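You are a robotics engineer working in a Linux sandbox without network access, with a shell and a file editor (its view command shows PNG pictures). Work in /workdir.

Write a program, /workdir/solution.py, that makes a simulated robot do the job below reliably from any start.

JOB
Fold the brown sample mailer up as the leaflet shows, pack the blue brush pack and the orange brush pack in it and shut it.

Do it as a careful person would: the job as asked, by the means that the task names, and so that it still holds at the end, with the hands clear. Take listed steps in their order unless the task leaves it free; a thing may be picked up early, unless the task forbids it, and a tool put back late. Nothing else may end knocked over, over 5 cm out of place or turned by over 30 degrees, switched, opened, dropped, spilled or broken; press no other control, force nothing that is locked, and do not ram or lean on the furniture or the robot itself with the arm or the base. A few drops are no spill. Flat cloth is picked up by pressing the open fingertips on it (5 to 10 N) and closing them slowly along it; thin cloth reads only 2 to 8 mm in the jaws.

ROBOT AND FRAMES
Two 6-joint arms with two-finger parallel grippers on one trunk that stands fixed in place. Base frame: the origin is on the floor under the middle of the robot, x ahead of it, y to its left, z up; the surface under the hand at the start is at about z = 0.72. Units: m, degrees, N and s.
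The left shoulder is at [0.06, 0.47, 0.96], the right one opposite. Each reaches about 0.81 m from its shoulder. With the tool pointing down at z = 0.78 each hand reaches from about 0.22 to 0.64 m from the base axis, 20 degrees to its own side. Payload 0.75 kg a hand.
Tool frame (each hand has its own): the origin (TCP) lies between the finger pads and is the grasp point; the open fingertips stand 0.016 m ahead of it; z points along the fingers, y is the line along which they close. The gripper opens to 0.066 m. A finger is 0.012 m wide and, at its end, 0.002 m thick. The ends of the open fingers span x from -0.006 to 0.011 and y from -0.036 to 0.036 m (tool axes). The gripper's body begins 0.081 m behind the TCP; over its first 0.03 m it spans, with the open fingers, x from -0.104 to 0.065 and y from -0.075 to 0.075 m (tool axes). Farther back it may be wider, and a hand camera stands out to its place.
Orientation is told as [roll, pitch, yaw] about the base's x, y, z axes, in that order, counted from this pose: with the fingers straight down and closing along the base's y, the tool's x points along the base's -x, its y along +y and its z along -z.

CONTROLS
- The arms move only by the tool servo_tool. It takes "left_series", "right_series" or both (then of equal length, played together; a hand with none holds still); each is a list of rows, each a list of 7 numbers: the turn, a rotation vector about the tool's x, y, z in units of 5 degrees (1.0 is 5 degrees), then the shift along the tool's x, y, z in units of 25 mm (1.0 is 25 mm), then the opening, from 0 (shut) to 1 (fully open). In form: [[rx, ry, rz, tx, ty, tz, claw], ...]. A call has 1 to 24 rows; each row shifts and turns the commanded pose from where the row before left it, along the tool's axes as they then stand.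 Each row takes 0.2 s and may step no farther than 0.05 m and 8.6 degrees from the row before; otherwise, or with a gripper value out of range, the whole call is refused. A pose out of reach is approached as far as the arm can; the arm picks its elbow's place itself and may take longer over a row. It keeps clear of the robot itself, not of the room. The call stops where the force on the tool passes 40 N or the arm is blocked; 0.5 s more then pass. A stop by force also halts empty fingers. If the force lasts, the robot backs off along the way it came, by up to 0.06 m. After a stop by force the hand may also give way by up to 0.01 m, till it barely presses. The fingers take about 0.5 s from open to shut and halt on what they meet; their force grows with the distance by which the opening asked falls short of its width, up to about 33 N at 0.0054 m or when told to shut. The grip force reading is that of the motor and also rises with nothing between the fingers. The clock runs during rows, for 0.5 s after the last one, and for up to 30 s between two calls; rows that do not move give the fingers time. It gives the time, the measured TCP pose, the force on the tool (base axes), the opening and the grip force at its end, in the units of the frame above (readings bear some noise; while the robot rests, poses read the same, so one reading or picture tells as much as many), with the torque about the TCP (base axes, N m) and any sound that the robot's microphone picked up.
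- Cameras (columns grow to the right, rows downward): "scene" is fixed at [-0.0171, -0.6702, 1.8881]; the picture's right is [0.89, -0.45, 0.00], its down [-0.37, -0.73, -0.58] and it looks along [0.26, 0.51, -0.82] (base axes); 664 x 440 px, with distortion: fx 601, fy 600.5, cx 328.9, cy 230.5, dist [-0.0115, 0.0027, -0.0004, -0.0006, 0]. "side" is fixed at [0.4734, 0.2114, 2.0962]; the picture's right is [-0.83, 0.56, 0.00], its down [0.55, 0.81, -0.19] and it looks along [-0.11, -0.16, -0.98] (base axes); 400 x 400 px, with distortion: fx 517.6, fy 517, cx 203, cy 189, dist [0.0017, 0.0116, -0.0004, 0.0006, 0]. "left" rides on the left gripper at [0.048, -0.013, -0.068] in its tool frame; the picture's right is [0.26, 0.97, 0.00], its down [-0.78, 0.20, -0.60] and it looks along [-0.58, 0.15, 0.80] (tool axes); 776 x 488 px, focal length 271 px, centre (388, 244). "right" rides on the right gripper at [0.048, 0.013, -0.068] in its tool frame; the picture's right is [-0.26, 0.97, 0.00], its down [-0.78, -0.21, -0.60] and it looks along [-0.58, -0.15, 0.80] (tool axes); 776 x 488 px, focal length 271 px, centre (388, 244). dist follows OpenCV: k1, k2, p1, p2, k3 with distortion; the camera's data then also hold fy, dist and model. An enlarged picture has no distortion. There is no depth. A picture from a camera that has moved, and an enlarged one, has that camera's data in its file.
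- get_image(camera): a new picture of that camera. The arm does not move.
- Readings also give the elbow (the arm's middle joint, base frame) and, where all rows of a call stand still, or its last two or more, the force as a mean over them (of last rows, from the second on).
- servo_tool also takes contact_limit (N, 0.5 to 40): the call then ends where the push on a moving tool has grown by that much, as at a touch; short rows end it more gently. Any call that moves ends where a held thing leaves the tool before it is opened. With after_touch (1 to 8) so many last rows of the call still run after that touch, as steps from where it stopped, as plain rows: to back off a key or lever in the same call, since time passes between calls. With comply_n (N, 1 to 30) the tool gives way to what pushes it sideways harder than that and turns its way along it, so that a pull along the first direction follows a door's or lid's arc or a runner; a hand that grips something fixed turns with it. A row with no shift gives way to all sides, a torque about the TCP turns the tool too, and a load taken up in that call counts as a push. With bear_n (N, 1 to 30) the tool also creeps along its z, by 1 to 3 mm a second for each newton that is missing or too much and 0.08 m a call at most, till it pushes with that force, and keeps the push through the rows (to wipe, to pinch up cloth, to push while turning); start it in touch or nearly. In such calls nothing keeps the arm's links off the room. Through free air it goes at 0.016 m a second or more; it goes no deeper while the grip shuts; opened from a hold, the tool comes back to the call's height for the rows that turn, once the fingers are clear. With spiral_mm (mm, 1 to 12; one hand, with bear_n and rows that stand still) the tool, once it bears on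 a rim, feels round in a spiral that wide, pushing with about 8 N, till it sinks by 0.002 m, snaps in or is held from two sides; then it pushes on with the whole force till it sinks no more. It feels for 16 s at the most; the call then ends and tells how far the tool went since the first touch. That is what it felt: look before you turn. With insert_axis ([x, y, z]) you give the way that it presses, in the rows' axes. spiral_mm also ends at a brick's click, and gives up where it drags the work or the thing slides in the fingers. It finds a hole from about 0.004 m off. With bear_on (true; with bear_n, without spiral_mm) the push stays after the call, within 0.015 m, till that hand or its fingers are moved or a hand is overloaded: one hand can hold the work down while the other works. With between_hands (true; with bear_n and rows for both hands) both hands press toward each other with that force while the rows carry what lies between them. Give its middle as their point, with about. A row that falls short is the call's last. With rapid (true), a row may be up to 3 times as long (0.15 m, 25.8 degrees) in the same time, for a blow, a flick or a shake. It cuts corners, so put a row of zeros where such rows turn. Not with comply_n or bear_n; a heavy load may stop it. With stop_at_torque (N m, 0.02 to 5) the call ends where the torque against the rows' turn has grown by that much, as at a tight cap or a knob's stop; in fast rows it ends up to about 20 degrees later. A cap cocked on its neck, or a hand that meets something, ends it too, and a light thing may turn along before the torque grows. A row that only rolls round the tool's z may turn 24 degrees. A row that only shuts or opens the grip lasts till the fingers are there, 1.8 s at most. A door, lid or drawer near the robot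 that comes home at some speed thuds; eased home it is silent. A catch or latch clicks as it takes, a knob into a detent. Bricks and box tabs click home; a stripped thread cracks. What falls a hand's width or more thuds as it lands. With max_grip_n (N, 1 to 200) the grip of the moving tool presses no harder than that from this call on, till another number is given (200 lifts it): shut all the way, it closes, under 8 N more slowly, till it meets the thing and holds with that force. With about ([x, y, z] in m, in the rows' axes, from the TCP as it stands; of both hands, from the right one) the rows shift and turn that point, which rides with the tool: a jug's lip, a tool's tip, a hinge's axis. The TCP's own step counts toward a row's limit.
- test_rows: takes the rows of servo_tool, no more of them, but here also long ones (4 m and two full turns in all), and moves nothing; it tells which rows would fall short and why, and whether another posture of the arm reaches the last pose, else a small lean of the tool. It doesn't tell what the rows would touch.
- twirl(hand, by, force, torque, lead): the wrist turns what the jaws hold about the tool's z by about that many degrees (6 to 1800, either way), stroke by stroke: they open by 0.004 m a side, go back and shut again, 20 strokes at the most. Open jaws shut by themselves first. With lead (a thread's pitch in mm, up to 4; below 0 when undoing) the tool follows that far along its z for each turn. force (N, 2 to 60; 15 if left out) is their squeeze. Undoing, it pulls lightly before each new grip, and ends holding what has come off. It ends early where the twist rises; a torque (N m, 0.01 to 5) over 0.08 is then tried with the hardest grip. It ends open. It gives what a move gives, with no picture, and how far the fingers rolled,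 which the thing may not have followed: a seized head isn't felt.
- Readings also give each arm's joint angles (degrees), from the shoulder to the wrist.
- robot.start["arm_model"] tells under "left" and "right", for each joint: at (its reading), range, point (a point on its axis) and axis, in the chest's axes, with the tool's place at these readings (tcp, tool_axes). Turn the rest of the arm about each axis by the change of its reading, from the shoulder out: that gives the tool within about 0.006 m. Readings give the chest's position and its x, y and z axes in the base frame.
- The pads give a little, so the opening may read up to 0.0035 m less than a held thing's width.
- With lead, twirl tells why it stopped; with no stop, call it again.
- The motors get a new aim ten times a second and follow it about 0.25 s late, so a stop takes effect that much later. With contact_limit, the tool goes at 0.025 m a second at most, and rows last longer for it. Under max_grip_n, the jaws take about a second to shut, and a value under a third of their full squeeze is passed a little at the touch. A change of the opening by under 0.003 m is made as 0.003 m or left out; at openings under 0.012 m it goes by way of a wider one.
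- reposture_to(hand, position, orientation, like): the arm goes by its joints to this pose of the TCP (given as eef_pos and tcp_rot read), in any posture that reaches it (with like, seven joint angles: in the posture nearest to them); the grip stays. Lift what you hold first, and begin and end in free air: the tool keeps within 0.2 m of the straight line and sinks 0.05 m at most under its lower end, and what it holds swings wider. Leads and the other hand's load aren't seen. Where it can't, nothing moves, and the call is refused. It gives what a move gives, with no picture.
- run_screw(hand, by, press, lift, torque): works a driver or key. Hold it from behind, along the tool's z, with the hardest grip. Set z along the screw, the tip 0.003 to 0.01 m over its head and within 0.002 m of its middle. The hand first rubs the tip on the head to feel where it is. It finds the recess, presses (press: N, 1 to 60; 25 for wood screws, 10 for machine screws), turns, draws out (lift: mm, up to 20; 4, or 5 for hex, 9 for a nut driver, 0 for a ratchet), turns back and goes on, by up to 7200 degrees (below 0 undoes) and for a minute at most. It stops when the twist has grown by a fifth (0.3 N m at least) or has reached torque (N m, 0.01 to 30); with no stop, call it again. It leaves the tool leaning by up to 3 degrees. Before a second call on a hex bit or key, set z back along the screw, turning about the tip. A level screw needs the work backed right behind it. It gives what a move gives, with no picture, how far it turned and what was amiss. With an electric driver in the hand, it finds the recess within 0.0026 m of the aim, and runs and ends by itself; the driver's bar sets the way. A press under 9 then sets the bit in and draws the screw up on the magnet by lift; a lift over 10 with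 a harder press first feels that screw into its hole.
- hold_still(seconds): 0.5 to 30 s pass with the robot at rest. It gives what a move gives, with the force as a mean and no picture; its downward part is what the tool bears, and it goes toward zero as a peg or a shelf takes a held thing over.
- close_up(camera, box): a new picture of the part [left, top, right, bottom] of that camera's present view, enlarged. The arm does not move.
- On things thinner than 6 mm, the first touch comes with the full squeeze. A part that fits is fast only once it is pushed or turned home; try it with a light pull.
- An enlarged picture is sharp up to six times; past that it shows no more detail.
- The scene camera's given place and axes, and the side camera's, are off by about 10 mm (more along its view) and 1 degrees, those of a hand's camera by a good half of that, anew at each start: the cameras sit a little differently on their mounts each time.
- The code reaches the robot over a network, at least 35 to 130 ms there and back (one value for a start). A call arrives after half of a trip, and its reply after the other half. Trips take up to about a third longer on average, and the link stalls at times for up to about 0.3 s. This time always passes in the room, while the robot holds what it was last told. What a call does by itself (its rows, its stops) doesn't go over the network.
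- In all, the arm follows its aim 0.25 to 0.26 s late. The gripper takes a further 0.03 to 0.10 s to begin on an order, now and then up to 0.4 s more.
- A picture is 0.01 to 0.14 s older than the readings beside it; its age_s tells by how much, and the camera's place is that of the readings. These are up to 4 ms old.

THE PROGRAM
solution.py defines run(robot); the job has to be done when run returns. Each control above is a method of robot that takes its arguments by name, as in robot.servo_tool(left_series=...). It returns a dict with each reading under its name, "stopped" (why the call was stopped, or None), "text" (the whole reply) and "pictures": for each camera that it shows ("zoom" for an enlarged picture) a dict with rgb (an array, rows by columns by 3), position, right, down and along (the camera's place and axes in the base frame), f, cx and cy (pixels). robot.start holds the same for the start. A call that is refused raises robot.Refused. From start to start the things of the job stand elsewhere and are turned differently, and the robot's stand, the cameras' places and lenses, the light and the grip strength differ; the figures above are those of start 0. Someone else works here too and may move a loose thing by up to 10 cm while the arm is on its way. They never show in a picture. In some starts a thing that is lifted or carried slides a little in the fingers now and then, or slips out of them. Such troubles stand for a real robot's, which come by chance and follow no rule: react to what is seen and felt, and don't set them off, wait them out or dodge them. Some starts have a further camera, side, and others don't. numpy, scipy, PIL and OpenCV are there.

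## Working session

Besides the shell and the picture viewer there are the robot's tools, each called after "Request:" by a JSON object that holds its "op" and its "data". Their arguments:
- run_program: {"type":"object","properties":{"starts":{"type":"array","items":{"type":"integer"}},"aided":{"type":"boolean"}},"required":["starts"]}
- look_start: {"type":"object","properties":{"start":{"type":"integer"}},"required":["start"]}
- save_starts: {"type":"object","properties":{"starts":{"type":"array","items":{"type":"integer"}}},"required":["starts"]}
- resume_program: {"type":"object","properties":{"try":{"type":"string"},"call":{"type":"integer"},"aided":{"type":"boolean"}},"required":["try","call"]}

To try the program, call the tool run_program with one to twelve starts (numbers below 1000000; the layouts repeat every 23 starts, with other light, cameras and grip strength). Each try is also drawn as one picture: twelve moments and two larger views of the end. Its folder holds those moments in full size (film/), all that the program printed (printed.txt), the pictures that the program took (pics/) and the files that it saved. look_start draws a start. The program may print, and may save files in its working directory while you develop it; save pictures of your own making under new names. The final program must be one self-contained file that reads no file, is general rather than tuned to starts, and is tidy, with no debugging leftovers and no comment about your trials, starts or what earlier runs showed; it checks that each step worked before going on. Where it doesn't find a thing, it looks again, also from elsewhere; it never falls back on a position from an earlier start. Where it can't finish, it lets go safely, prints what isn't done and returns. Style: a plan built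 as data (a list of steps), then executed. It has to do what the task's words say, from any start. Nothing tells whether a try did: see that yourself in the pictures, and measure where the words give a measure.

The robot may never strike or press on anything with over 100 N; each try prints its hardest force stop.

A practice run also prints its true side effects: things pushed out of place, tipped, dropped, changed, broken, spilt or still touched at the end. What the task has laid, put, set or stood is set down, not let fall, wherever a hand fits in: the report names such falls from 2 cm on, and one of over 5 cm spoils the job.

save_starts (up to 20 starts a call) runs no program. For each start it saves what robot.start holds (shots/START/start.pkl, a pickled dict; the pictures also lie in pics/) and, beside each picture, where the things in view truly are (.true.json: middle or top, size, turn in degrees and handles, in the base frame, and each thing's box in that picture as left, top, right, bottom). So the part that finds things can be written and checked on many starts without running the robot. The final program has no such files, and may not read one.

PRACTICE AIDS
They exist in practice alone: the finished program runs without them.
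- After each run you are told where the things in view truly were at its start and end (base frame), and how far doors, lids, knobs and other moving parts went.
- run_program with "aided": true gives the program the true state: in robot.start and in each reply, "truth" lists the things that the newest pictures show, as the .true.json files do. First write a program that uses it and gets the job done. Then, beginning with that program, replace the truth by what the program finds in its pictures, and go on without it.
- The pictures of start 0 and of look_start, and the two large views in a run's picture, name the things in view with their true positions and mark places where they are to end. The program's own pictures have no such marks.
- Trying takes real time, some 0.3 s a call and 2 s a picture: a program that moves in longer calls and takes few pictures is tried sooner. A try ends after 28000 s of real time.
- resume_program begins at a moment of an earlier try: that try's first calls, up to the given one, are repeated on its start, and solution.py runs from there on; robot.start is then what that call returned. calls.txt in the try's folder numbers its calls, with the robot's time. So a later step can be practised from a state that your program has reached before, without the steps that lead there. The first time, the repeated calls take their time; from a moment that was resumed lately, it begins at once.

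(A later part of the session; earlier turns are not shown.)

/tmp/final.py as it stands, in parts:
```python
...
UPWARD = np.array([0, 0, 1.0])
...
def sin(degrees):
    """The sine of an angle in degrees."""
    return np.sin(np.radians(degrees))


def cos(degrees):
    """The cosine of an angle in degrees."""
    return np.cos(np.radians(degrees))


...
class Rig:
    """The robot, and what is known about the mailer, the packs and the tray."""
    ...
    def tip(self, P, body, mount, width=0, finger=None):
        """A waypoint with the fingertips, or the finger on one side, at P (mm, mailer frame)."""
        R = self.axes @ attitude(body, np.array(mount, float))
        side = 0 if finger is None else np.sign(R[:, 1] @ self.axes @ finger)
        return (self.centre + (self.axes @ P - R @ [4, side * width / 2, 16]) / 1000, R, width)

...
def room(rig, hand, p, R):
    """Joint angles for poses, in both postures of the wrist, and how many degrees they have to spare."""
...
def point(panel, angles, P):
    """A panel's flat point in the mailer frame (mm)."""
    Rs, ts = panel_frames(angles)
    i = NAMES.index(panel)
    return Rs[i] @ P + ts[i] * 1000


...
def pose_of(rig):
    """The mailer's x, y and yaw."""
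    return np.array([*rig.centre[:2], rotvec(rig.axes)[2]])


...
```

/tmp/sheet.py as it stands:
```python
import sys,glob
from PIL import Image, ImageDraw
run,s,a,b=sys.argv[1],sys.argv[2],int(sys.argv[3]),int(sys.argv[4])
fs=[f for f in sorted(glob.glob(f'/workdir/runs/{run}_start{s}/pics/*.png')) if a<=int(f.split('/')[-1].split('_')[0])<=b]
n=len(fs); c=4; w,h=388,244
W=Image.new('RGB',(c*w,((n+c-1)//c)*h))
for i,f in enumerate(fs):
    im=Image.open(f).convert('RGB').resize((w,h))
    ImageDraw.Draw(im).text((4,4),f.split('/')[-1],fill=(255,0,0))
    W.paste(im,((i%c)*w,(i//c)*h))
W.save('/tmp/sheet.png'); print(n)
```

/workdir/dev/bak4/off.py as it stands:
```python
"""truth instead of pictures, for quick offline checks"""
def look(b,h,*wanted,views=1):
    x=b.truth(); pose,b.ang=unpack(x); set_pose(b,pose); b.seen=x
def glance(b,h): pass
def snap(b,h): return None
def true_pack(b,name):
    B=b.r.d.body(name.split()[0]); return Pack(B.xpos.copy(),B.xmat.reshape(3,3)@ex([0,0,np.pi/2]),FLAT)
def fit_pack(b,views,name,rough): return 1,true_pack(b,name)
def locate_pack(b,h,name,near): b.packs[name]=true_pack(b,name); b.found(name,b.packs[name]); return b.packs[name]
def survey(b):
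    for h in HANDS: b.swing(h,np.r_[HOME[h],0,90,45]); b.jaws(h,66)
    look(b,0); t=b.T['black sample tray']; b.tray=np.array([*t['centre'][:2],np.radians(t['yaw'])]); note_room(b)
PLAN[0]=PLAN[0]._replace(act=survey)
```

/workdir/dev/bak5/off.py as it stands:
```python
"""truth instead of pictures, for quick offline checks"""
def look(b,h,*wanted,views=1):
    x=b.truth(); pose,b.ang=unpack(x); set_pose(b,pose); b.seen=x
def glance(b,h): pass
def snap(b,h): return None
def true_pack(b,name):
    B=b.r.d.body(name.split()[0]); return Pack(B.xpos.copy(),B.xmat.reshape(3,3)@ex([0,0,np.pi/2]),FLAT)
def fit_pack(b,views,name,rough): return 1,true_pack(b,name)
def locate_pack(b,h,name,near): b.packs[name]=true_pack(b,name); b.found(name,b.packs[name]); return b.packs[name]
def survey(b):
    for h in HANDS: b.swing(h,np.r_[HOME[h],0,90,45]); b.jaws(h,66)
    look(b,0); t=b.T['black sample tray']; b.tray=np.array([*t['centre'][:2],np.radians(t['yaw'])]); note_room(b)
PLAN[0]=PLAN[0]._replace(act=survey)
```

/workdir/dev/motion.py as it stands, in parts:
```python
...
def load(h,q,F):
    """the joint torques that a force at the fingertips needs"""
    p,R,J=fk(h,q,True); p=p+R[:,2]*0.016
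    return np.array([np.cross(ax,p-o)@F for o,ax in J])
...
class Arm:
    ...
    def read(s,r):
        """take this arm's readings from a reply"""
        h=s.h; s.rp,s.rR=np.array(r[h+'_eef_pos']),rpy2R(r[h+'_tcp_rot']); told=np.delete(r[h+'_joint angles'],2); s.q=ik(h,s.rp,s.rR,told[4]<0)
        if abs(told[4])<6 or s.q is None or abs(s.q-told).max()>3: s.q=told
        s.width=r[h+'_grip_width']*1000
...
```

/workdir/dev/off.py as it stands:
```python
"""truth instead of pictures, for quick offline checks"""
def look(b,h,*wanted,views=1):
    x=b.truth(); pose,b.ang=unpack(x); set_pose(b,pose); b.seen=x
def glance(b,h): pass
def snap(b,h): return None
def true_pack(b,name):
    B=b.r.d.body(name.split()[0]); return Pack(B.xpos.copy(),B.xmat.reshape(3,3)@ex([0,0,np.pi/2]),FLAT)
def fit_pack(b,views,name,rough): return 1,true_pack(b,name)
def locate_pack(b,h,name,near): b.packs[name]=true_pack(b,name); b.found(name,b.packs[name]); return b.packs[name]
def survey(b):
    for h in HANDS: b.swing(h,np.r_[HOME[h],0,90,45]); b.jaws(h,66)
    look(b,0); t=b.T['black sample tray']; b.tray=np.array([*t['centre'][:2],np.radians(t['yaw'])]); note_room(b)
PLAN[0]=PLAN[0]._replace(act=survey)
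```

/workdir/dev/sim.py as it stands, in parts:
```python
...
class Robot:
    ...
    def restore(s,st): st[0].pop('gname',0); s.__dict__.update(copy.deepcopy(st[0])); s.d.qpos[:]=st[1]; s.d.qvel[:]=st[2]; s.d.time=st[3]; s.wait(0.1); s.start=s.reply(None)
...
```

```bash
cd /workdir; ls runs/060_start120/; head -c 600 runs/060_start120/calls.txt; grep -n -i -E "stop|force|left" runs/060_start120/calls.txt | head; sed -n 40,110p runs/060_start120/calls.txt | tr '\n' ';' | cut -c1-2500; ls runs/060_start120/pics | grep png | head -30 | tr '\n' ' '; grep -l "passed its limit" runs/05[0-9]*/log.txt runs/05[0-9]*/printed.txt 2>/dev/null | head -30
```

```text
calls.txt
film
film.png
pics
printed.txt
solution.py
1 1.5 s reposture_to
2 2.8 s servo_tool
3 4.1 s reposture_to
4 5.4 s servo_tool
5 7.4 s reposture_to
6 7.7 s get_image
7 9.2 s reposture_to
8 9.4 s get_image
9 13.4 s reposture_to
10 13.5 s get_image
11 18.4 s reposture_to
12 19.6 s reposture_to
13 19.7 s get_image
14 22.7 s reposture_to
15 22.9 s get_image
16 26.9 s reposture_to
17 27.0 s get_image
18 32.0 s reposture_to
19 32.2 s get_image
20 35.2 s reposture_to
21 36.3 s reposture_to
22 36.4 s get_image
23 38.8 s reposture_to
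24 40.5 s reposture_to
25 40.6 s get_image
26 44.2 s reposture_to
27 44.4 s get_image
28 49.7 s reposture_to
29 49.840 70.2 s reposture_to;41 70.3 s get_image;42 72.1 s reposture_to;43 75.8 s reposture_to;44 75.9 s get_image;45 80.7 s reposture_to;46 82.3 s servo_tool;47 82.5 s get_image;48 84.5 s servo_tool;49 86.2 s servo_tool;50 87.4 s servo_tool;51 89.7 s servo_tool;52 91.0 s servo_tool;53 92.8 s servo_tool;54 95.8 s reposture_to;55 97.5 s servo_tool;56 97.6 s get_image;57 103.3 s reposture_to;58 104.7 s servo_tool;59 104.9 s get_image;60 106.7 s servo_tool;61 108.3 s servo_tool;62 109.6 s servo_tool;63 115.6 s servo_tool;64 121.2 s servo_tool;65 123.2 s servo_tool;66 125.8 s hold_still;67 128.3 s servo_tool;68 129.9 s servo_tool;69 133.2 s reposture_to;70 133.3 s get_image;71 139.9 s reposture_to;72 140.0 s get_image;73 141.6 s servo_tool;74 143.3 s servo_tool;75 144.9 s servo_tool;76 146.2 s servo_tool;77 148.1 s servo_tool;78 149.4 s servo_tool;79 151.4 s servo_tool;80 153.9 s servo_tool;81 155.7 s reposture_to;82 156.9 s servo_tool;83 160.2 s reposture_to;84 161.4 s reposture_to;85 161.6 s get_image;86 168.3 s reposture_to;87 169.3 s reposture_to;88 169.5 s get_image;89 179.6 s reposture_to;90 181.0 s servo_tool;91 181.2 s get_image;92 182.7 s servo_tool;93 184.4 s servo_tool;94 186.1 s servo_tool;95 187.3 s servo_tool;96 188.8 s servo_tool;97 192.8 s servo_tool;98 193.7 s servo_tool;99 194.6 s reposture_to;100 197.2 s hold_still;101 201.2 s servo_tool;102 202.6 s servo_tool;103 203.8 s servo_tool;104 205.1 s servo_tool;105 207.0 s servo_tool;106 208.2 s servo_tool;107 209.7 s servo_tool;108 211.7 s servo_tool;109 213.4 s servo_tool;110 214.7 s servo_tool;
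000_left.png 000_right.png 000_scene.png 000_side.png 007_left.png 009_left.png 012_left.png 016_left.png 018_left.png 021_left.png 024_left.png 027_left.png 031_right.png 034_right.png 037_right.png 039_right.png 042_right.png 046_right.png 048_right.png 052_right.png 056_left.png 060_left.png 071_left.png 075_left.png 090_left.png 093_left.png 108_left.png 112_left.png 116_left.png 152_left.png runs/056_start25/log.txt
runs/056_start29/log.txt
runs/056_start31/log.txt
runs/056_start45/log.txt
runs/057_start47/log.txt
runs/057_start49/log.txt
runs/057_start53/log.txt
runs/057_start55/log.txt
runs/057_start56/log.txt
runs/057_start60/log.txt
runs/058_start71/log.txt
runs/058_start74/log.txt
runs/058_start77/log.txt
runs/058_start89/log.txt
runs/059_start103/log.txt
runs/059_start107/log.txt
runs/059_start98/log.txt
```

```bash
cd /workdir; grep -h -B4 -A3 "Short.*passed its limit" runs/05[4-9]*/log.txt | cut -c1-230 | head -70; grep -c "" runs/05[4-9]*/log.txt | wc -l; grep -H "Short" runs/05[6-9]*/log.txt | sed 's/runs.//;s/.log.txt//' | cut -c1-210
```

```text
   steer 60 [36, 14, 20, 18, 18, 18, 18, 12, 8, 3, 0, 4, 11, 12, 23, 51] (48,-110,55) (56,-115,91) (56,-115,91) (56,-115,56) (56,-115,56) (56,-115,56)
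start r[  80 -158   47] F[-1 -2  2] w0  |m [0 0] -0 t0 
  ! stops so far: 1, the hardest at 41 N
  ! stopped in row 20 (right hand): the force on the tool passed its limit at 41 N (the readings are from after the stop); the commanded pose is now the measured one
   Short stopped in row 20 (right hand): the force on the tool passed its limit at 41 N (the readings are from after the stop); the commanded pose is now the measured one [('ear', 803), ('move', 245), ('send', 229)]
stopped l[-55  77  43] F[-1  2  0] w2 r[  54 -109   26] F[2 2 3] w0 front=90 lid=-0 wingL=-1 bearR=16 topR=1 |m [-1 22] 2 t0 
  ! stops so far: 1, the hardest at 41 N
  ! stops so far: 1, the hardest at 41 N
--
before l[  1 114  60] F[-2  0  2] w66 front=87 back=80 lid=1 |m [0 0] 0 t2 
    roll l[11 87 58] F[ 0  1 -1] w52 front=87.3 back=79.7 fearL=89.9 bearL=90.0 outerL=66.9 topL=36.3 innerL=78.1 g0 
  ! stops so far: 1, the hardest at 40 N
  ! stopped in row 13 (left hand): the force on the tool passed its limit at 40 N (the readings are from after the stop); the commanded pose is now the measured one
   Short stopped in row 13 (left hand): the force on the tool passed its limit at 40 N (the readings are from after the stop); the commanded pose is now the measured one [('roll_wall', 867), ('move', 245), ('send', 229)]
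stopped l[18 67 54] F[ 2 -2  4] w45 r[-52 -59  46] F[-1 -2 -2] w2 back=92 lid=-1 fearL=94 bearL=145 wingL=-2 outerL=90 topL=-0 innerL=112 outerR=1 |m [ 5 -6] -1 t0 
  ! stops so far: 1, the hardest at 40 N
  ! stops so far: 1, the hardest at 40 N
--
pressed l[-82 -42   2] F[ 1 -3 12] w66  |m [0 0] -0 t0 
crimp l[-80 -41   2] F[-3  4 10] w56  |m [-2  1] -0 t0 
  ! stops so far: 1, the hardest at 40 N
  ! stopped in row 4 (left hand): the force on the tool passed its limit at 40 N (the readings are from after the stop); the commanded pose is now the measured one
   Short stopped in row 4 (left hand): the force on the tool passed its limit at 40 N (the readings are from after the stop); the commanded pose is now the measured one [('front_wall', 722), ('crimp', 704), ('move', 245), ('send',
stopped l[-78 -43   4] F[-1  0  6] w49 r[ -96 -544  452] F[1 2 1] w66 front=31 |m [0 0] -0 t0 
  ! stops so far: 1, the hardest at 40 N
  ! stops so far: 1, the hardest at 40 N
--
  ! stops so far: 1, the hardest at 40 N
crimp l[-78 -42   3] F[-6  1 12] w52 front=28 |m [1 0] -0 t0 
  ! stops so far: 2, the hardest at 40 N
  ! stopped in row 2 (left hand): the force on the tool passed its limit at 40 N (the readings are from after the stop); the commanded pose is now the measured one
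   Short stopped in row 2 (left hand): the force on the tool passed its limit at 40 N (the readings are from after the stop); the commanded pose is now the measured one [('front_wall', 722), ('crimp', 704), ('move', 245), ('send',
stopped l[-76 -42   4] F[0 1 0] w51 r[-126 -559  401] F[-2  0 -1] w66 front=30 |m [2 0] -0 t0 
  ! stops so far: 2, the hardest at 40 N
  ! stops so far: 2, the hardest at 40 N
--
   travel right 3 2 [34. 22.]
start r[  81 -158   47] F[-1 -3  1] w0  |m [1 0] -1 t0 
  ! stops so far: 1, the hardest at 40 N
  ! stopped in row 24 (right hand): the force on the tool passed its limit at 40 N (the readings are from after the stop); the commanded pose is now the measured one
   Short stopped in row 24 (right hand): the force on the tool passed its limit at 40 N (the readings are from after the stop); the commanded pose is now the measured one [('ear', 803), ('move', 245), ('send', 229)]
stopped l[-52  79  42] F[-1  4  0] w2 r[  46 -101   26] F[2 1 4] w0 front=90 back=100 bearR=27 wingR=1 outerR=-2 topR=2 |m [-1 25] -1 t1 
  ! stops so far: 1, the hardest at 40 N
  ! stops so far: 1, the hardest at 40 N
--
   steer 67 (64,-93,72) (56,-101,113) (56,-115,116) (32,-135,157) (48,-110,160) (48,-110,174)
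   travel right 4 3 [37. 25.]
start r[  80 -158   47] F[-2 -1  1] w0  |m [ 1 -1] 0 t0 
  ! stopped in row 15 (right hand): the force on the tool passed its limit at 40 N (the readings are from after the stop); the commanded pose is now the measured one
   Short Short stopped in row 15 (right hand): the force on the tool passed its limit at 40 N (the readings are from after the stop); the commanded pose is now the measured one [('turn_ear', 990), ('move', 244), ('send', 228)]
stopped l[-46  63  42] F[-1  3  0] w2 r[ 78 -97  43] F[3 1 4] w0 front=89 wingL=-1 outerL=1 bearR=19 wingR=53 outerR=-3 topR=2 innerR=1 |m [ 9 11] 5 t1 
  stopped: stopped in row 15 (right hand): the force on the tool passed its limit at 40 N (the readings are from after the stop); the commanded pose is now the measured one
   look#190 v1 hit 0.86/144 moved [11  4  1] err [ 3.  -2.2  0.1] bearR 4-5 wingR 26-9 OFF 
--
   steer 66 (48,-78,71) (48,-110,111) (56,-115,91) (56,-115,56) (56,-115,56) (56,-115,91)
   travel right 3 3 [25. 34.]
start r[  80 -158   49] F[-1 -3  1] w0  |m [ 0 -1] 0 t0 
  ! stopped in row 22 (right hand): the force on the tool passed its limit at 40 N (the readings are from after the stop); the commanded pose is now the measured one
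   Short Short stopped in row 22 (right hand): the force on the tool passed its limit at 40 N (the readings are from after the stop); the commanded pose is now the measured one [('turn_ear', 990), ('move', 244), ('send', 228)]
stopped l[-51  72  45] F[-1  5  0] w2 r[  58 -102   27] F[1 1 2] w0 front=91 lid=-1 bearR=13 topR=1 |m [-2 13] -1 t0 
  stopped: stopped in row 22 (right hand): the force on the tool passed its limit at 40 N (the readings are from after the stop); the commanded pose is now the measured one
   travel right 3 2 [ 22. 244.]
--
crimp l[-82  43   3] F[-3 -1  7] w60  |m [-2  0] 0 t0 
crimp l[-81  44   3] F[-8  0 11] w55  |m [-2  0] 0 t0 
crimp l[-78  43   3] F[-8  2 15] w51 front=31 |m [-1 -1] 0 t0 
  ! stopped in row 2 (left hand): the force on the tool passed its limit at 40 N (the readings are from after the stop); the commanded pose is now the measured one
   Short Short stopped in row 2 (left hand): the force on the tool passed its limit at 40 N (the readings are from after the stop); the commanded pose is now the measured one [('front_wall', 887), ('crimp', 869), ('move', 244), ('
stopped l[-77  43   3] F[0 0 7] w48 r[ 251 -472  382] F[-1  0  0] w66 front=35 |m [-1 -1] 0 t0 
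  stopped: stopped in row 2 (left hand): the force on the tool passed its limit at 40 N (the readings are from after the stop); the commanded pose is now the measured one
42
056_start25:   Short stopped in row 20 (right hand): the force on the tool passed its limit at 41 N (the readings are from after the stop); the commanded pose is now the measured one [('ear', 803), ('move', 245
056_start29:   Short stopped in row 13 (left hand): the force on the tool passed its limit at 40 N (the readings are from after the stop); the commanded pose is now the measured one [('roll_wall', 867), ('move'
056_start31:   Short stopped in row 4 (left hand): the force on the tool passed its limit at 40 N (the readings are from after the stop); the commanded pose is now the measured one [('front_wall', 722), ('crimp
056_start31:   Short stopped in row 2 (left hand): the force on the tool passed its limit at 40 N (the readings are from after the stop); the commanded pose is now the measured one [('front_wall', 722), ('crimp
056_start31:   Short no way for the left hand [('shut', 916), ('steer', 367)]
056_start31:   Short no way for the left hand [('shut', 916), ('steer', 367)]
056_start40:   Short the left camera does not find the flat mailer [('survey', 673), ('gather', 578)]
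056_start40:   Short the left camera does not find the flat mailer [('survey', 673), ('gather', 578)]
056_start40:   Short the left camera does not find the flat mailer [('survey', 673), ('gather', 578)]
056_start45:   Short stopped in row 24 (right hand): the force on the tool passed its limit at 40 N (the readings are from after the stop); the commanded pose is now the measured one [('ear', 803), ('move', 245
056_start45:   Short right joint limit [  70.   63.   45.   -6.   37. -172.] [('raise_wall', 816), ('move', 238), ('between', 181), ('joints', 176)]
057_start47:   Short Short stopped in row 15 (right hand): the force on the tool passed its limit at 40 N (the readings are from after the stop); the commanded pose is now the measured one [('turn_ear', 990), (
057_start47:   Short Short out of reach [('draw_near', 1009), ('carry', 819), ('move', 244), ('send', 228)]
057_start49:   Short Short out of reach [('front_wall', 886), ('lever', 858), ('press', 260), ('send', 228)]
057_start49:   Short Short out of reach [('front_wall', 886), ('lever', 858), ('press', 260), ('send', 228)]
057_start49:   Short Short out of reach [('front_wall', 886), ('lever', 858), ('press', 260), ('send', 228)]
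057_start49:   Short Short no way for the left hand [('front_wall', 891), ('steer', 327)]
057_start49:   Short Short stopped in row 22 (right hand): the force on the tool passed its limit at 40 N (the readings are from after the stop); the commanded pose is now the measured one [('turn_ear', 990), (
057_start51:   Short Short no way for the left hand [('front_wall', 886), ('lever', 856), ('steer', 327)]
057_start51:   Short Short no way for the left hand [('bring_near', 981), ('take_front', 951), ('steer', 327)]
057_start51:   Short Short no way for the left hand [('bring_near', 981), ('take_front', 951), ('steer', 327)]
057_start51:   Short Short no way for the left hand [('bring_near', 981), ('take_front', 951), ('steer', 327)]
057_start51:   Short Short no way for the left hand [('bring_near', 981), ('take_front', 951), ('steer', 327)]
057_start51:   Short Short no way for the left hand [('bring_near', 981), ('take_front', 951), ('steer', 327)]
057_start53:   Short Short stopped in row 2 (left hand): the force on the tool passed its limit at 40 N (the readings are from after the stop); the commanded pose is now the measured one [('front_wall', 887), (
057_start55:   Short Short stopped in row 1 (left hand): the force on the tool passed its limit at 40 N (the readings are from after the stop); the commanded pose is now the measured one [('front_wall', 887), (
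057_start55:   Short Short stopped in row 2 (left hand): the force on the tool passed its limit at 40 N (the readings are from after the stop); the commanded pose is now the measured one [('front_wall', 887), (
057_start55:   Short Short stopped in row 2 (left hand): the force on the tool passed its limit at 40 N (the readings are from after the stop); the commanded pose is now the measured one [('front_wall', 887), (
057_start56:   Short Short stopped in row 2 (left hand): the force on the tool passed its limit at 40 N (the readings are from after the stop); the commanded pose is now the measured one [('front_wall', 887), (
057_start56:   Short Short stopped in row 23 (left hand): the arm was blocked (hand on something outside); the commanded pose is now the measured one [('front_wall', 892), ('move', 244), ('send', 228)]
057_start59:   Short Short it found no way there; nothing moved [('hold_by', 974), ('let_go', 971), ('home', 779), ('travel', 531), ('swing', 201), ('swing', 201), ('swing', 200)]
057_start60:   Short Short stopped in row 2 (left hand): the force on the tool passed its limit at 40 N (the readings are from after the stop); the commanded pose is now the measured one [('front_wall', 887), (
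057_start61:   Short Short no way for the left hand [('bring_near', 981), ('take_front', 951), ('steer', 327)]
057_start61:   Short Short no way for the left hand [('bring_near', 981), ('take_front', 951), ('steer', 327)]
057_start61:   Short Short no way for the left hand [('bring_near', 981), ('take_front', 951), ('steer', 327)]
057_start61:   Short Short no way for the left hand [('bring_near', 981), ('take_front', 951), ('steer', 327)]
057_start61:   Short Short no way for the left hand [('bring_near', 981), ('take_front', 951), ('steer', 327)]
058_start71:   Short Short stopped in row 3 (left hand): the force on the tool passed its limit at 40 N (the readings are from after the stop); the commanded pose is now the measured one [('front_wall', 904), (
058_start74:   Short Short stopped in row 6 (right hand): the force on the tool passed its limit at 40 N (the readings are from after the stop); the commanded pose is now the measured one [('turn_ear', 1021), (
058_start74:   Short ValueError cannot reshape array of size 0 into shape (0,newaxis,3) [('push_back', 1154), ('locate_pack', 761), ('gaze', 670), ('gaps', 516), ('arm_points', 513)]
058_start77:   Short Short stopped in row 24 (left hand): the force on the tool passed its limit at 49 N (the readings are from after the stop); the commanded pose is now the measured one [('turn_ear', 1021), (
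058_start77:   Short Short no way for the left hand [('hold_by', 1006), ('take_front', 969), ('steer', 331)]
058_start77:   Short Short no way for the left hand [('hold_by', 1006), ('take_front', 969), ('steer', 331)]
058_start77:   Short Short no way for the left hand [('hold_by', 1006), ('take_front', 969), ('steer', 331)]
058_start77:   Short Short no way for the left hand [('hold_by', 1006), ('take_front', 969), ('steer', 331)]
058_start77:   Short Short no way for the left hand [('hold_by', 1006), ('take_front', 969), ('steer', 331)]
058_start79:   Short Short no way for the right hand [('hold_by', 1006), ('take_front', 969), ('steer', 331)]
058_start79:   Short Short no way for the right hand [('hold_by', 1006), ('take_front', 969), ('steer', 331)]
058_start79:   Short Short no way for the right hand [('hold_by', 1006), ('take_front', 969), ('steer', 331)]
058_start79:   Short Short no way for the right hand [('hold_by', 1006), ('take_front', 969), ('steer', 331)]
058_start79:   Short Short no way for the right hand [('hold_by', 1006), ('take_front', 969), ('steer', 331)]
058_start84:   Short Short out of reach [('hold_by', 1006), ('bear_down', 990), ('move', 244), ('send', 228)]
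058_start84:   Short Short out of reach [('hold_by', 1006), ('bear_down', 990), ('move', 244), ('send', 228)]
058_start89:   Short Short stopped in row 3 (left hand): the force on the tool passed its limit at 40 N (the readings are from after the stop); the commanded pose is now the measured one [('front_wall', 899), (
058_start91:   Short Short no place for the mailer [('hold_by', 1005), ('take_back', 978), ('near_place', 1007), ('find_place', 815)]
058_start91:   Short Short no place for the mailer [('hold_by', 1005), ('take_back', 978), ('near_place', 1007), ('find_place', 815)]
058_start91:   Short Short no place for the mailer [('hold_by', 1005), ('take_back', 978), ('near_place', 1007), ('find_place', 815)]
058_start91:   Short Short no place for the mailer [('hold_by', 1005), ('take_back', 978), ('near_place', 1007), ('find_place', 815)]
058_start91:   Short Short no place for the mailer [('hold_by', 1005), ('take_back', 978), ('near_place', 1007), ('find_place', 815)]
059_start100:   Short Short the blue brush pack is not in the jaws [('pack_in', 1164), ('carry_pack', 1153)]
059_start102:   Short Short the mailer has been moved [('hold_by', 1018), ('take_lid', 991), ('approach', 795), ('glance', 713)]
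059_start103:   Short Short stopped in row 2 (left hand): the force on the tool passed its limit at 40 N (the readings are from after the stop); the commanded pose is now the measured one [('front_wall', 912), 
059_start107:   Short Short stopped in row 3 (left hand): the force on the tool passed its limit at 40 N (the readings are from after the stop); the commanded pose is now the measured one [('front_wall', 912), 
059_start114:   Short Short the pictures of the mailer disagree [('survey', 860)]
059_start114:   Short NoWay no way for the right hand [('hold_by', 1018), ('take_front', 979), ('steer', 334)]
059_start97:   Short Short the pictures of the mailer disagree [('survey', 860)]
059_start97:   Short Short the pictures of the mailer disagree [('survey', 860)]
059_start97:   Short NoWay no way for the left hand [('front_wall', 911), ('lever', 873), ('steer', 334)]
059_start98:   Short Short stopped in row 3 (left hand): the force on the tool passed its limit at 40 N (the readings are from after the stop); the commanded pose is now the measured one [('front_wall', 912), (
059_start98:   Short Short stopped in row 4 (left hand): the force on the tool passed its limit at 40 N (the readings are from after the stop); the commanded pose is now the measured one [('front_wall', 912), (
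059_start98:   Short Short the blue brush pack is not in the jaws [('pack_in', 1164), ('carry_pack', 1153)]
059_start98:   Short Short the orange brush pack has been moved [('pack_in', 1164), ('carry_pack', 1149)]
```

```bash
cd /workdir; for s in 103 107 98 95; do echo == $s; awk '/^fold the front wall up|^== 1 /{f=1} /lift a back ear/{f=0} f' runs/059_start$s/log.txt | grep -E "^(pressed|bite|rolled|crimp|back|let go|pinched|stopped|   look)" | cut -c1-110 | head -42; done
```

```text
== 103
   look#49 v1 hit 1.00/50 err [-1.2  0.2  0.1]  glance
   look#58 v1 hit 0.99/180 err [-0.9 -0.8  0.9]  
   look#61 v1 hit 1.00/64 err [-1.   0.4  0.8]  glance
   look#70 v1 hit 0.99/180 err [-1.1 -0.4  1. ]  
   look#73 v1 hit 0.99/78 err [-0.6  0.3  0.7]  glance
pressed l[-79   1   1] F[ 2 -2 20] w60  |m [1 0] -1 t0 
bite l[-80   1   1] F[ 3 -3 20] w52  |m [-1  1] -1 t0 
rolled l[-70   1  23] F[-4  3 17] w50 front=51 |m [-1  1] -1 t0 
let go l[-54   3  55] F[-1  1 -2] w66 front=25 |m [2 1] -1 t0 
   look#88 v1 hit 0.99/204 err [ 0.1 -0.1  1.1] front 25-2  
   look#90 v1 hit 0.97/72 err [ 0.6 -0.   0.9]  glance
pressed l[-83  43   3] F[ 1  0 13] w66  |m [ 0 -1] -1 t0 
bite l[-80  43   3] F[-10   1  18] w54 front=27 |m [-2  0] -1 t0 
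rolled l[-71  43  22] F[-6  1  8] w52 front=73 |m [-1  0] -1 t0 
stopped l[-73  42  25] F[-2  1 14] w63 r[  17 -352  418] F[0 0 0] w66 front=39 |m [-1 -1] -1 t0 
   look#106 v1 hit 0.90/198 moved [ 5 -3 -1] err [-2.2 -0.3  0.2] front 38+2 wingL 0+1 wingR 0-0  
   look#108 v2 hit 0.87/344 moved [ 6 -2  0] err [-1.3  0.4  1. ] front 38+1 wingL 0+0 wingR 0-1  
   look#111 v1 hit 0.97/66 err [0.8 0.8 0.7]  glance
pressed l[-78  42   3] F[ 1  0 10] w59  |m [1 0] -1 t0 
crimp l[-77  42   3] F[-4  1 10] w52  |m [0 0] -1 t0 
crimp l[-76  42   3] F[-5  0 12] w45 front=41 |m [-2  0] -1 t0 
crimp l[-74  42   3] F[-7  0 13] w39 front=49 |m [-3  1] -1 t0 
crimp l[-71  42   3] F[-9  1 15] w31 front=57 |m [-5  0] -1 t0 
crimp l[-68  42   3] F[-10   2  16] w24 front=65 |m [-5  0] -1 t0 
crimp l[-64  42   3] F[-9  2 16] w18 front=71 |m [-5  0] -1 t0 
crimp l[-60  42   3] F[-8  2 14] w10 front=78 |m [-5  0] -1 t0 
crimp l[-57  42   3] F[-9  2 14] w4 front=84 |m [-6  0] -1 t0 
pinched l[-56  42   3] F[-6  0 14] w2 front=89 |m [-5  0] -1 t0 
   look#139 v1 hit 0.99/147 moved [ 7 -6  0] err [-0.4 -0.8  0.6] front 74+0  
   look#141 v2 hit 0.99/299 moved [ 7 -6  0] err [-0.2 -1.   0.6] front 74-0  
== 107
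   look#52 v1 hit 1.00/107 err [-0.9  0.2  0.4]  glance
pressed l[-79   0   2] F[ 2 -2 20] w60  |m [ 0 -1] 0 t0 
bite l[-79   1   2] F[ 3 -3 21] w54  |m [-1  0] 0 t0 
rolled l[-69   1  23] F[-6  2 20] w50 front=51 |m [0 0] 0 t0 
let go l[-55   2  55] F[ 0  0 -2] w66 front=25 |m [2 0] 0 t0 
   look#66 v1 hit 0.98/95 err [-0.8  0.8 -0. ] front 25+1  
   look#68 v1 hit 0.99/110 err [-0.7 -0.4 -0.1]  glance
pressed l[-83  42   3] F[ 2 -2 12] w66  |m [ 1 -1] 0 t0 
bite l[-79  44   3] F[-8  1 17] w55  |m [ 1 -1] 0 t0 
rolled l[-70  44  24] F[-3  1 11] w52 front=70 |m [ 1 -1] 0 t0 
back l[-82  43   3] F[1 1 7] w66 front=38 |m [ 2 -1] 0 t0 
crimp l[-81  43   3] F[-7  1 16] w59  |m [ 0 -1] 0 t0 
crimp l[-79  44   3] F[-7  1 19] w52  |m [-1 -1] 0 t0 
stopped l[-74  44   3] F[-4 -1  9] w44 r[ -94 -485  385] F[2 1 1] w66 front=43 |m [-1 -1] 0 t0 
   look#90 v1 hit 0.96/110 moved [ 7 -2 -1] err [-0.3  1.2 -0. ] front 38-2 wingL 0-0 wingR 0+1  
   look#92 v2 hit 0.97/262 moved [ 6 -2 -1] err [-0.7  0.8  0. ] front 38-1 wingL 0-1 wingR 0+0  
   look#95 v1 hit 1.00/107 err [0.4 0.5 0. ]  glance
pressed l[-80  41   3] F[ 0 -1 13] w60 front=38 |m [ 2 -1] -0 t0 
crimp l[-78  41   3] F[-6 -1 15] w53  |m [ 0 -1] -0 t0 
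crimp l[-75  42   3] F[-7  1 18] w46 front=41 |m [-1 -1] -0 t0 
crimp l[-72  42   3] F[-7  0 16] w39 front=48 |m [-1 -1] -0 t0 
crimp l[-68  42   3] F[-7  0 16] w31 front=57 |m [-1 -1] -0 t0 
crimp l[-64  42   3] F[-11   1  24] w23 front=65 |m [-2 -1] -0 t0 
crimp l[-61  42   3] F[-7 -1 16] w15 front=72 |m [-2 -1] -1 t0 
crimp l[-57  42   3] F[-10   1  21] w8 front=80 |m [-3 -1] -1 t0 
crimp l[-54  42   3] F[-9  2 18] w2 front=90 |m [-3 -1] -1 t0 
pinched l[-53  42   3] F[-8  1 19] w2  |m [-3 -1] -1 t0 
   look#121 v1 hit 0.99/156 moved [12 -3  0] err [ 1.7  0.8 -0.6] front 72-0  
   look#123 v2 hit 0.99/316 moved [12 -3  0] err [ 1.5  0.7 -0.6] front 72+0  
== 98
   look#48 v1 hit 0.99/76 err [-0.2 -0.8 -0.2]  glance
pressed l[-79   0   1] F[ 3 -1 24] w60  |m [0 0] 0 t0 
bite l[-79   0   1] F[ 4 -1 20] w54  |m [-1  0] 0 t0 
rolled l[-70   0  22] F[-8 -1 17] w50 front=51 |m [-1  0] 0 t0 
let go l[-55   0  55] F[-5  0  1] w66 front=25 |m [2 0] -1 t0 
   look#60 v1 hit 0.99/187 err [-0.4  1.   0.8] front 25-1  
   look#62 v1 hit 0.99/131 err [-0.1  0.8  0.6]  glance
pressed l[-83  43   2] F[ 2  0 10] w66  |m [ 0 -1] -1 t0 
bite l[-79  42   2] F[-6 -1 12] w52 front=31 |m [-2  0] 0 t0 
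rolled l[-70  42  21] F[-5  1  8] w48 front=77 |m [-1 -1] -1 t0 
back l[-82  42   2] F[5 1 1] w66 front=42 |m [1 0] -1 t0 
crimp l[-82  42   2] F[-5  0 11] w58  |m [-1 -1] 0 t0 
crimp l[-80  42   3] F[-7  0 13] w50  |m [-3 -1] 0 t0 
crimp l[-76  42   2] F[-8 -1 13] w42 front=47 |m [-5 -1] -1 t0 
crimp l[-73  42   2] F[-8 -1 14] w35 front=54 |m [-5 -1] -1 t0 
crimp l[-69  43   2] F[-11   0  18] w26 front=62 |m [-5  0] -1 t0 
crimp l[-65  43   2] F[-10   0  19] w18 front=70 |m [-6 -1] -1 t0 
stopped l[-61  43   2] F[ 2 -1  2] w13 r[ 427 -463  420] F[ 0  0 -1] w66 front=75 |m [-4  0] -1 t0 
   look#92 v1 hit 0.95/193 moved [ 2 -4 -1] err [-1.1 -0.   0.9] front 42-18 wingL 0-0 wingR 0-1 OFF 
   look#94 v2 hit 0.97/357 moved [ 3 -5 -1] err [-0.2  0.2  0.7] front 42-0 wingL 0+1 wingR 0-0  
   look#97 v1 hit 0.98/63 err [ 0.9 -0.   0.8]  glance
pressed l[-77  43   2] F[ 2  1 13] w57 front=42 |m [0 0] -1 t0 
crimp l[-76  43   2] F[-6  2 12] w49  |m [-3  0] 0 t0 
crimp l[-75  43   2] F[-9  2 16] w42 front=46 |m [-3  0] 0 t0 
crimp l[-72  43   2] F[-9  2 16] w34 front=53 |m [-3  0] 0 t0 
crimp l[-68  43   2] F[-9  1 17] w26 front=62 |m [-3  0] -1 t0 
crimp l[-63  43   2] F[-9  1 15] w18 front=70 |m [-3  0] -1 t0 
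stopped l[-59  43   2] F[1 0 4] w12 r[ 430 -453  420] F[0 1 0] w66 front=76 |m [-3 -1] -1 t0 
   look#116 v1 hit 0.99/170 moved [ 6 -6 -4] err [-0.6 -1.8  0.5] front 42-2 wingL 0+0 wingR 0-0  
   look#118 v2 hit 0.98/369 moved [ 7 -6 -4] err [-0.4 -1.5  0.5] front 42-2 wingL 0-1 wingR 0-0  
   look#122 v1 hit 0.97/62 err [ 0.9 -0.5  0.5]  glance
pressed l[-77  43   2] F[ 0  1 12] w57 front=42 |m [0 1] -1 t0 
crimp l[-76  42   2] F[-3  1  9] w50  |m [-1  2] -1 t0 
crimp l[-74  42   2] F[-7  0 12] w43 front=46 |m [-2  2] -1 t0 
crimp l[-72  43   2] F[-8  1 14] w36 front=52 |m [-3  1] -1 t0 
crimp l[-68  43   2] F[-8  1 14] w27 front=61 |m [-4  2] -1 t0 
crimp l[-65  42   2] F[-8 -1 12] w20 front=68 |m [-4  2] -1 t0 
crimp l[-61  42   2] F[-7  0 11] w12 front=76 |m [-5  1] -1 t0 
crimp l[-56  42   2] F[-5  0 11] w5 front=83 |m [-3  1] -1 t0 
pinched l[-54  42   2] F[-8  1 11] w2 front=89 |m [-3  1] -1 t0 
   look#149 v1 hit 0.99/146 moved [12 -2 -1] err [-0.   0.1  0.6] front 71-0  
   look#151 v2 hit 0.99/293 moved [12 -2 -1] err [-0.   0.2  0.6] front 71-0  
== 95
   look#45 v1 hit 1.00/26 BAD err [ 0.2 -0.   0.6]  glance
   look#54 v1 hit 0.99/181 err [1.  0.2 0.2]  
   look#57 v1 hit 1.00/57 err [-0.1  0.6  0.2]  glance
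   look#67 v1 hit 0.98/163 err [ 0.7 -0.1 -0.2]  
   look#70 v1 hit 1.00/90 err [-0.1 -0.3 -0.1]  glance
pressed l[-78   0   1] F[ 1 -4 32] w60  |m [-1  0] 0 t0 
bite l[-78   0   1] F[-1 -2 26] w57  |m [-2  0] 0 t0 
rolled l[-70   0  23] F[-4  2 19] w50 front=51 |m [-2  0] 0 t0 
let go l[-52   2  57] F[ 0  0 -2] w66 front=25 |m [1 0] 0 t0 
   look#85 v1 hit 0.98/98 err [ 0.3 -0.1 -0.4] front 25+1  
   look#87 v2 hit 0.98/189 err [ 0.4  0.2 -0.2] front 25+0  
   look#89 v1 hit 1.00/89 err [ 0.7  0.7 -0.2]  glance
pressed l[-83 -41   3] F[ 0 -3 10] w66  |m [0 0] 0 t0 
bite l[-81 -40   3] F[-8  3 15] w54  |m [-1  1] 0 t0 
rolled l[-71 -41  24] F[-3  2  9] w51 front=71 |m [-1  1] 0 t0 
back l[-83 -40   3] F[ 2 -2  1] w66 front=39 |m [1 0] 0 t0 
crimp l[-82 -40   3] F[-3  1 13] w58  |m [-1  0] 0 t0 
crimp l[-80 -40   3] F[-5  1 13] w50  |m [-3  0] -1 t0 
crimp l[-76 -39   3] F[-6  1 12] w42 front=45 |m [-3  0] -1 t0 
crimp l[-72 -39   3] F[-8  4 17] w34 front=54 |m [-3  1] -1 t0 
crimp l[-67 -39   3] F[-8  4 19] w26 front=63 |m [-3  1] -1 t0 
crimp l[-64 -39   3] F[-8  3 15] w18 front=70 |m [-4  1] -1 t0 
crimp l[-59 -40   3] F[-5  3 13] w10 front=77 |m [-2  0] -1 t0 
crimp l[-56 -39   3] F[-8  3 14] w4 front=84 |m [-3  0] -1 t0 
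pinched l[-55 -39   3] F[-6  2 10] w2 front=89 |m [-3  0] -1 t0 
   look#122 v1 hit 0.99/148 moved [10 -1  1] err [ 1.6  0.5 -0. ] front 73-0  
   look#124 v2 hit 0.99/282 moved [10 -2  1] err [ 1.7  0.5 -0. ] front 73-1  
```

```bash
cd /workdir/dev; cat > x11.py <<'E'
import sys,os,pickle
import sim
for _f in ('lib0','kin','model','motion','plan','see','look','fit','track','packs','steps','aids'): exec(compile(open(f'/workdir/dev/{_f}.py').read(),_f,'exec'))
OFFLINE=True
exec(open('off.py').read())
for n,k in ((22,8),(3,8),(22,7)):
    r=sim.Robot(n); b=Rig(r); st,d=pickle.load(open(f'/tmp/ck/{n}_{k}.pkl','rb')); r.restore(st); b.__dict__.update(d)
    print(n,k,pose_of(b)*[1,1,57.3],b.ang['front'],'tray',b.tray,'span',b.span)
    h='right'; s=-1
    def fg(width=0,shift=0):
        leans=[(t,m) for t in range(4,61,8) for m in (s,-s)]
        ways=[b.tip(point('front',{'front':88},(-95.5-0.45*max(t-20,0),s*(56-0.25*max(t-20,0)),-shift)),(-cos(t)*cos(88),s*sin(t),cos(t)*sin(88)),(0,m,0),width) for t,m in leans]
        return np.array([w[0] for w in ways]),np.array([w[1] for w in ways]),leans
    p,R,leans=fg()
    for name,pp in (('grip',p),('back',p-R[:,:,2]*0.033),('up',p-R[:,:,2]*0.033+UPWARD*0.07),('borne',p-UPWARD*0.012)):
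        q,sp=room(b,h,pp,R); sp=sp.reshape(2,-1).max(0); print(name,sp[::2].round(),sp[1::2].round())
E
python3 x11.py
```

```text
22 8 [  0.3548   0.1553 -36.0792] 72.43400915069904 tray [ 0.43   -0.078  -1.7802] span (np.float64(0.2549032184897975), np.float64(0.659800214190124))
grip [-14.  -8.  -1.  -2.  -4.  -5.  -7.  -8.] [-14. -14.   3.   0.  -2.  -3.  -5.  -7.]
back [-14.   0.  -1.  -8. -10. -12. -16. -17.] [-14. -14.   6.   2.  -3.  -8. -14. -15.]
up [-14. -14.  13.  18.  19.   7.  -5.  -8.] [-14. -14.  14.  22.  27.  20.  12.   3.]
borne [-14.  -8.  -1.  -2.  -4.  -5.  -7.  -8.] [-14. -14.   3.   0.  -2.  -3.  -5.  -7.]
3 8 [  0.3717   0.1758 -27.0683] 72.59007350283713 tray [ 0.387 -0.138  2.618] span (np.float64(0.20986718425085388), np.float64(0.61764483982291))
grip [-14. -14.   0.   3.   9.   9.   9.   9.] [-14. -14.  -0.   8.  12.  11.  10.  10.]
back [-14. -14.   1.   4.   4.   2.   1.   0.] [-14. -14.   7.   9.   6.   4.   2.   1.]
up [-14. -14.  -0.   2.   6.  14.  14.  15.] [-14. -14.   8.  20.  25.  23.  23.  20.]
borne [-14. -14.   0.   4.  10.   9.   9.   9.] [-14. -14.  -2.   7.  11.  11.  10.  10.]
22 7 [  0.3556   0.1558 -35.7687] 72.31728983260106 tray [ 0.43   -0.078  -1.7802] span (np.float64(0.2549032184897975), np.float64(0.659800214190124))
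grip [-14.  -9.   0.  -2.  -3.  -5.  -6.  -8.] [-14. -14.   3.   1.  -1.  -3.  -5.  -6.]
back [-14.   0.  -1.  -7.  -9. -12. -15. -16.] [-14. -14.   6.   2.  -3.  -8. -13. -15.]
up [-14. -14.  12.  18.  19.   7.  -5.  -7.] [-14. -14.  14.  22.  27.  20.  12.   3.]
borne [-14.  -9.   0.  -2.  -3.  -5.  -6.  -8.] [-14. -14.   3.   1.  -1.  -3.  -5.  -6.]
```

```bash
cd /workdir; python3 /tmp/sheet.py 060 122 425 560; cat dev/see.py | sed -n 1,0p; cat dev/look.py | sed -n 1,45p | cut -c1-260
```

```text
17
## Pictures
## Calibrating the arms and moving them through free air
def snap(b,h):
    """a picture from a hand's camera"""
    a=b.arm[h]; reply=b.r.get_image(camera=h); b.upd(reply); view=View(reply['pictures'][h],*a.camera()); view.q=a.q.copy()
    for P in arm_parts(a)[:4]: view.fill(view.blind,P,4 if a.shots else 14)
    for P in arm_parts(b.arm[OTHER[h]]): view.fill(view.blind,P,4)
    if b.load and h=='right': p,R=a.pose; view.fill(view.blind,p+b.load.corners@R.T,10)
    if a.cast is None: a.cast=view.cast()
    view.sort_colours(np.array([0.05,0.1]) if a.cast is None else a.cast); b.keep(view,h)
    return view
def solve_arms(b):
    """the joint and camera offsets of both arms, and the blank's place, that explain all shots"""
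    def misfit(x):
        cals=dict(zip(HANDS,x[:24].reshape(2,12))); M,c=turned(x[24:]); out=[(x[24:]-pose_of(b))/[0.03,0.03,0.05]]
        for h,cal in cals.items():
            turn,p0=ex(cal[6:9])@MOUNT[h][1],MOUNT[h][0]+cal[9:]; out.append(cal/np.repeat([1,3,0.008,0.007],3))
            for q,Rc,pc,weight in b.arm[h].shots:
                p,R=fk(h,q+cal[:6]); out.append(weight@np.r_[rv(M.T@R@turn@Rc.T),(p+R@p0-c)@M-pc])
        return np.concatenate(out)
    scale=np.r_[np.tile(np.repeat([1,1,0.01,0.003],3),2),0.003,0.003,0.01]; x0=np.r_[b.arm['left'].cal,b.arm['right'].cal,pose_of(b)]
    x=x0+scale*(least_squares(lambda u:misfit(x0+scale*(u-1)),np.ones(len(x0)),loss='soft_l1',f_scale=1.5,diff_step=1e-3,max_nfev=20).x-1)
    for h,cal in zip(HANDS,x[:24].reshape(2,12)): a=b.arm[h]; a.cal=cal; a.goal=fk(h,a.qg+cal[:6])
    set_pose(b,x[24:])
def shots_apart(b):
    """how far (mm) the shots, but for the worst one, disagree about the blank's place"""
    corners=block((-0.1,0.1),(-0.1,0.1),(0,)); errors=[]
    for a in b.arm.values():
        for q,Rc,pc,_ in a.shots: R,p=a.camera(q); errors.append(np.linalg.norm((corners-pc)@Rc@R.T+p-b.c-corners@b.M.T,axis=1).mean()*1000)
    b.note('shots %s'%np.round(errors,1))
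    return sorted(errors)[-2]
def add_shot(b,h,view):
    """add a picture of the flat blank to an arm's calibration, if its outline fits"""
    weight=fit_camera(view,pose_of(b)); a=b.arm[h]; b.log(weight is None,'   no shot',h)
    if weight is not None:
        T=np.kron(np.eye(2),b.M); a.shots.append((view.q,b.M.T@view.R,(view.p-b.c)@b.M,weight@T)); solve_arms(b)
def fkv(h,Q):
    """tool positions and axes, elbows and wrists for rows of joint angles"""
    sg=SIDE[h]; a=np.radians(Q); turn=lambda seq,*v:Rot.from_euler(seq,np.stack(v,1)).as_matrix()
    elbow=[.06,.47*sg,.96]+turn('ZY',-sg*a[:,0],a[:,1])@[.06,0,.3]; F=turn('ZY',-sg*a[:,0],a[:,1]+a[:,2]); wrist=elbow+F[:,:,2]*FORE
    R=F@turn('ZYZ',-sg*a[:,3],a[:,4],-sg*a[:,5]); return wrist+R[:,:,2]*HAND,R,elbow,wrist
def arm_points(b,h,Q,width):
    """points on the hand and forearm for rows of joint angles"""
    p,R,elbow,wrist=fkv(h,Q+b.arm[h].cal[:6]); shell=np.vstack([block((4,),(-width/2,width/2),(16,)),hand_points(h,width)]); shell=shell[shell[:,2]>-230]
    links=elbow[:,None]+(wrist-elbow)[:,None]*np.linspace(0,1,6)[:,None]
    return np.concatenate([p[:,None]+shell@R.transpose(0,2,1)/1000,(links[:,:,None]+block(*[(-0.035,0.035)]*3)).reshape(len(Q),-1,3)],1)
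```

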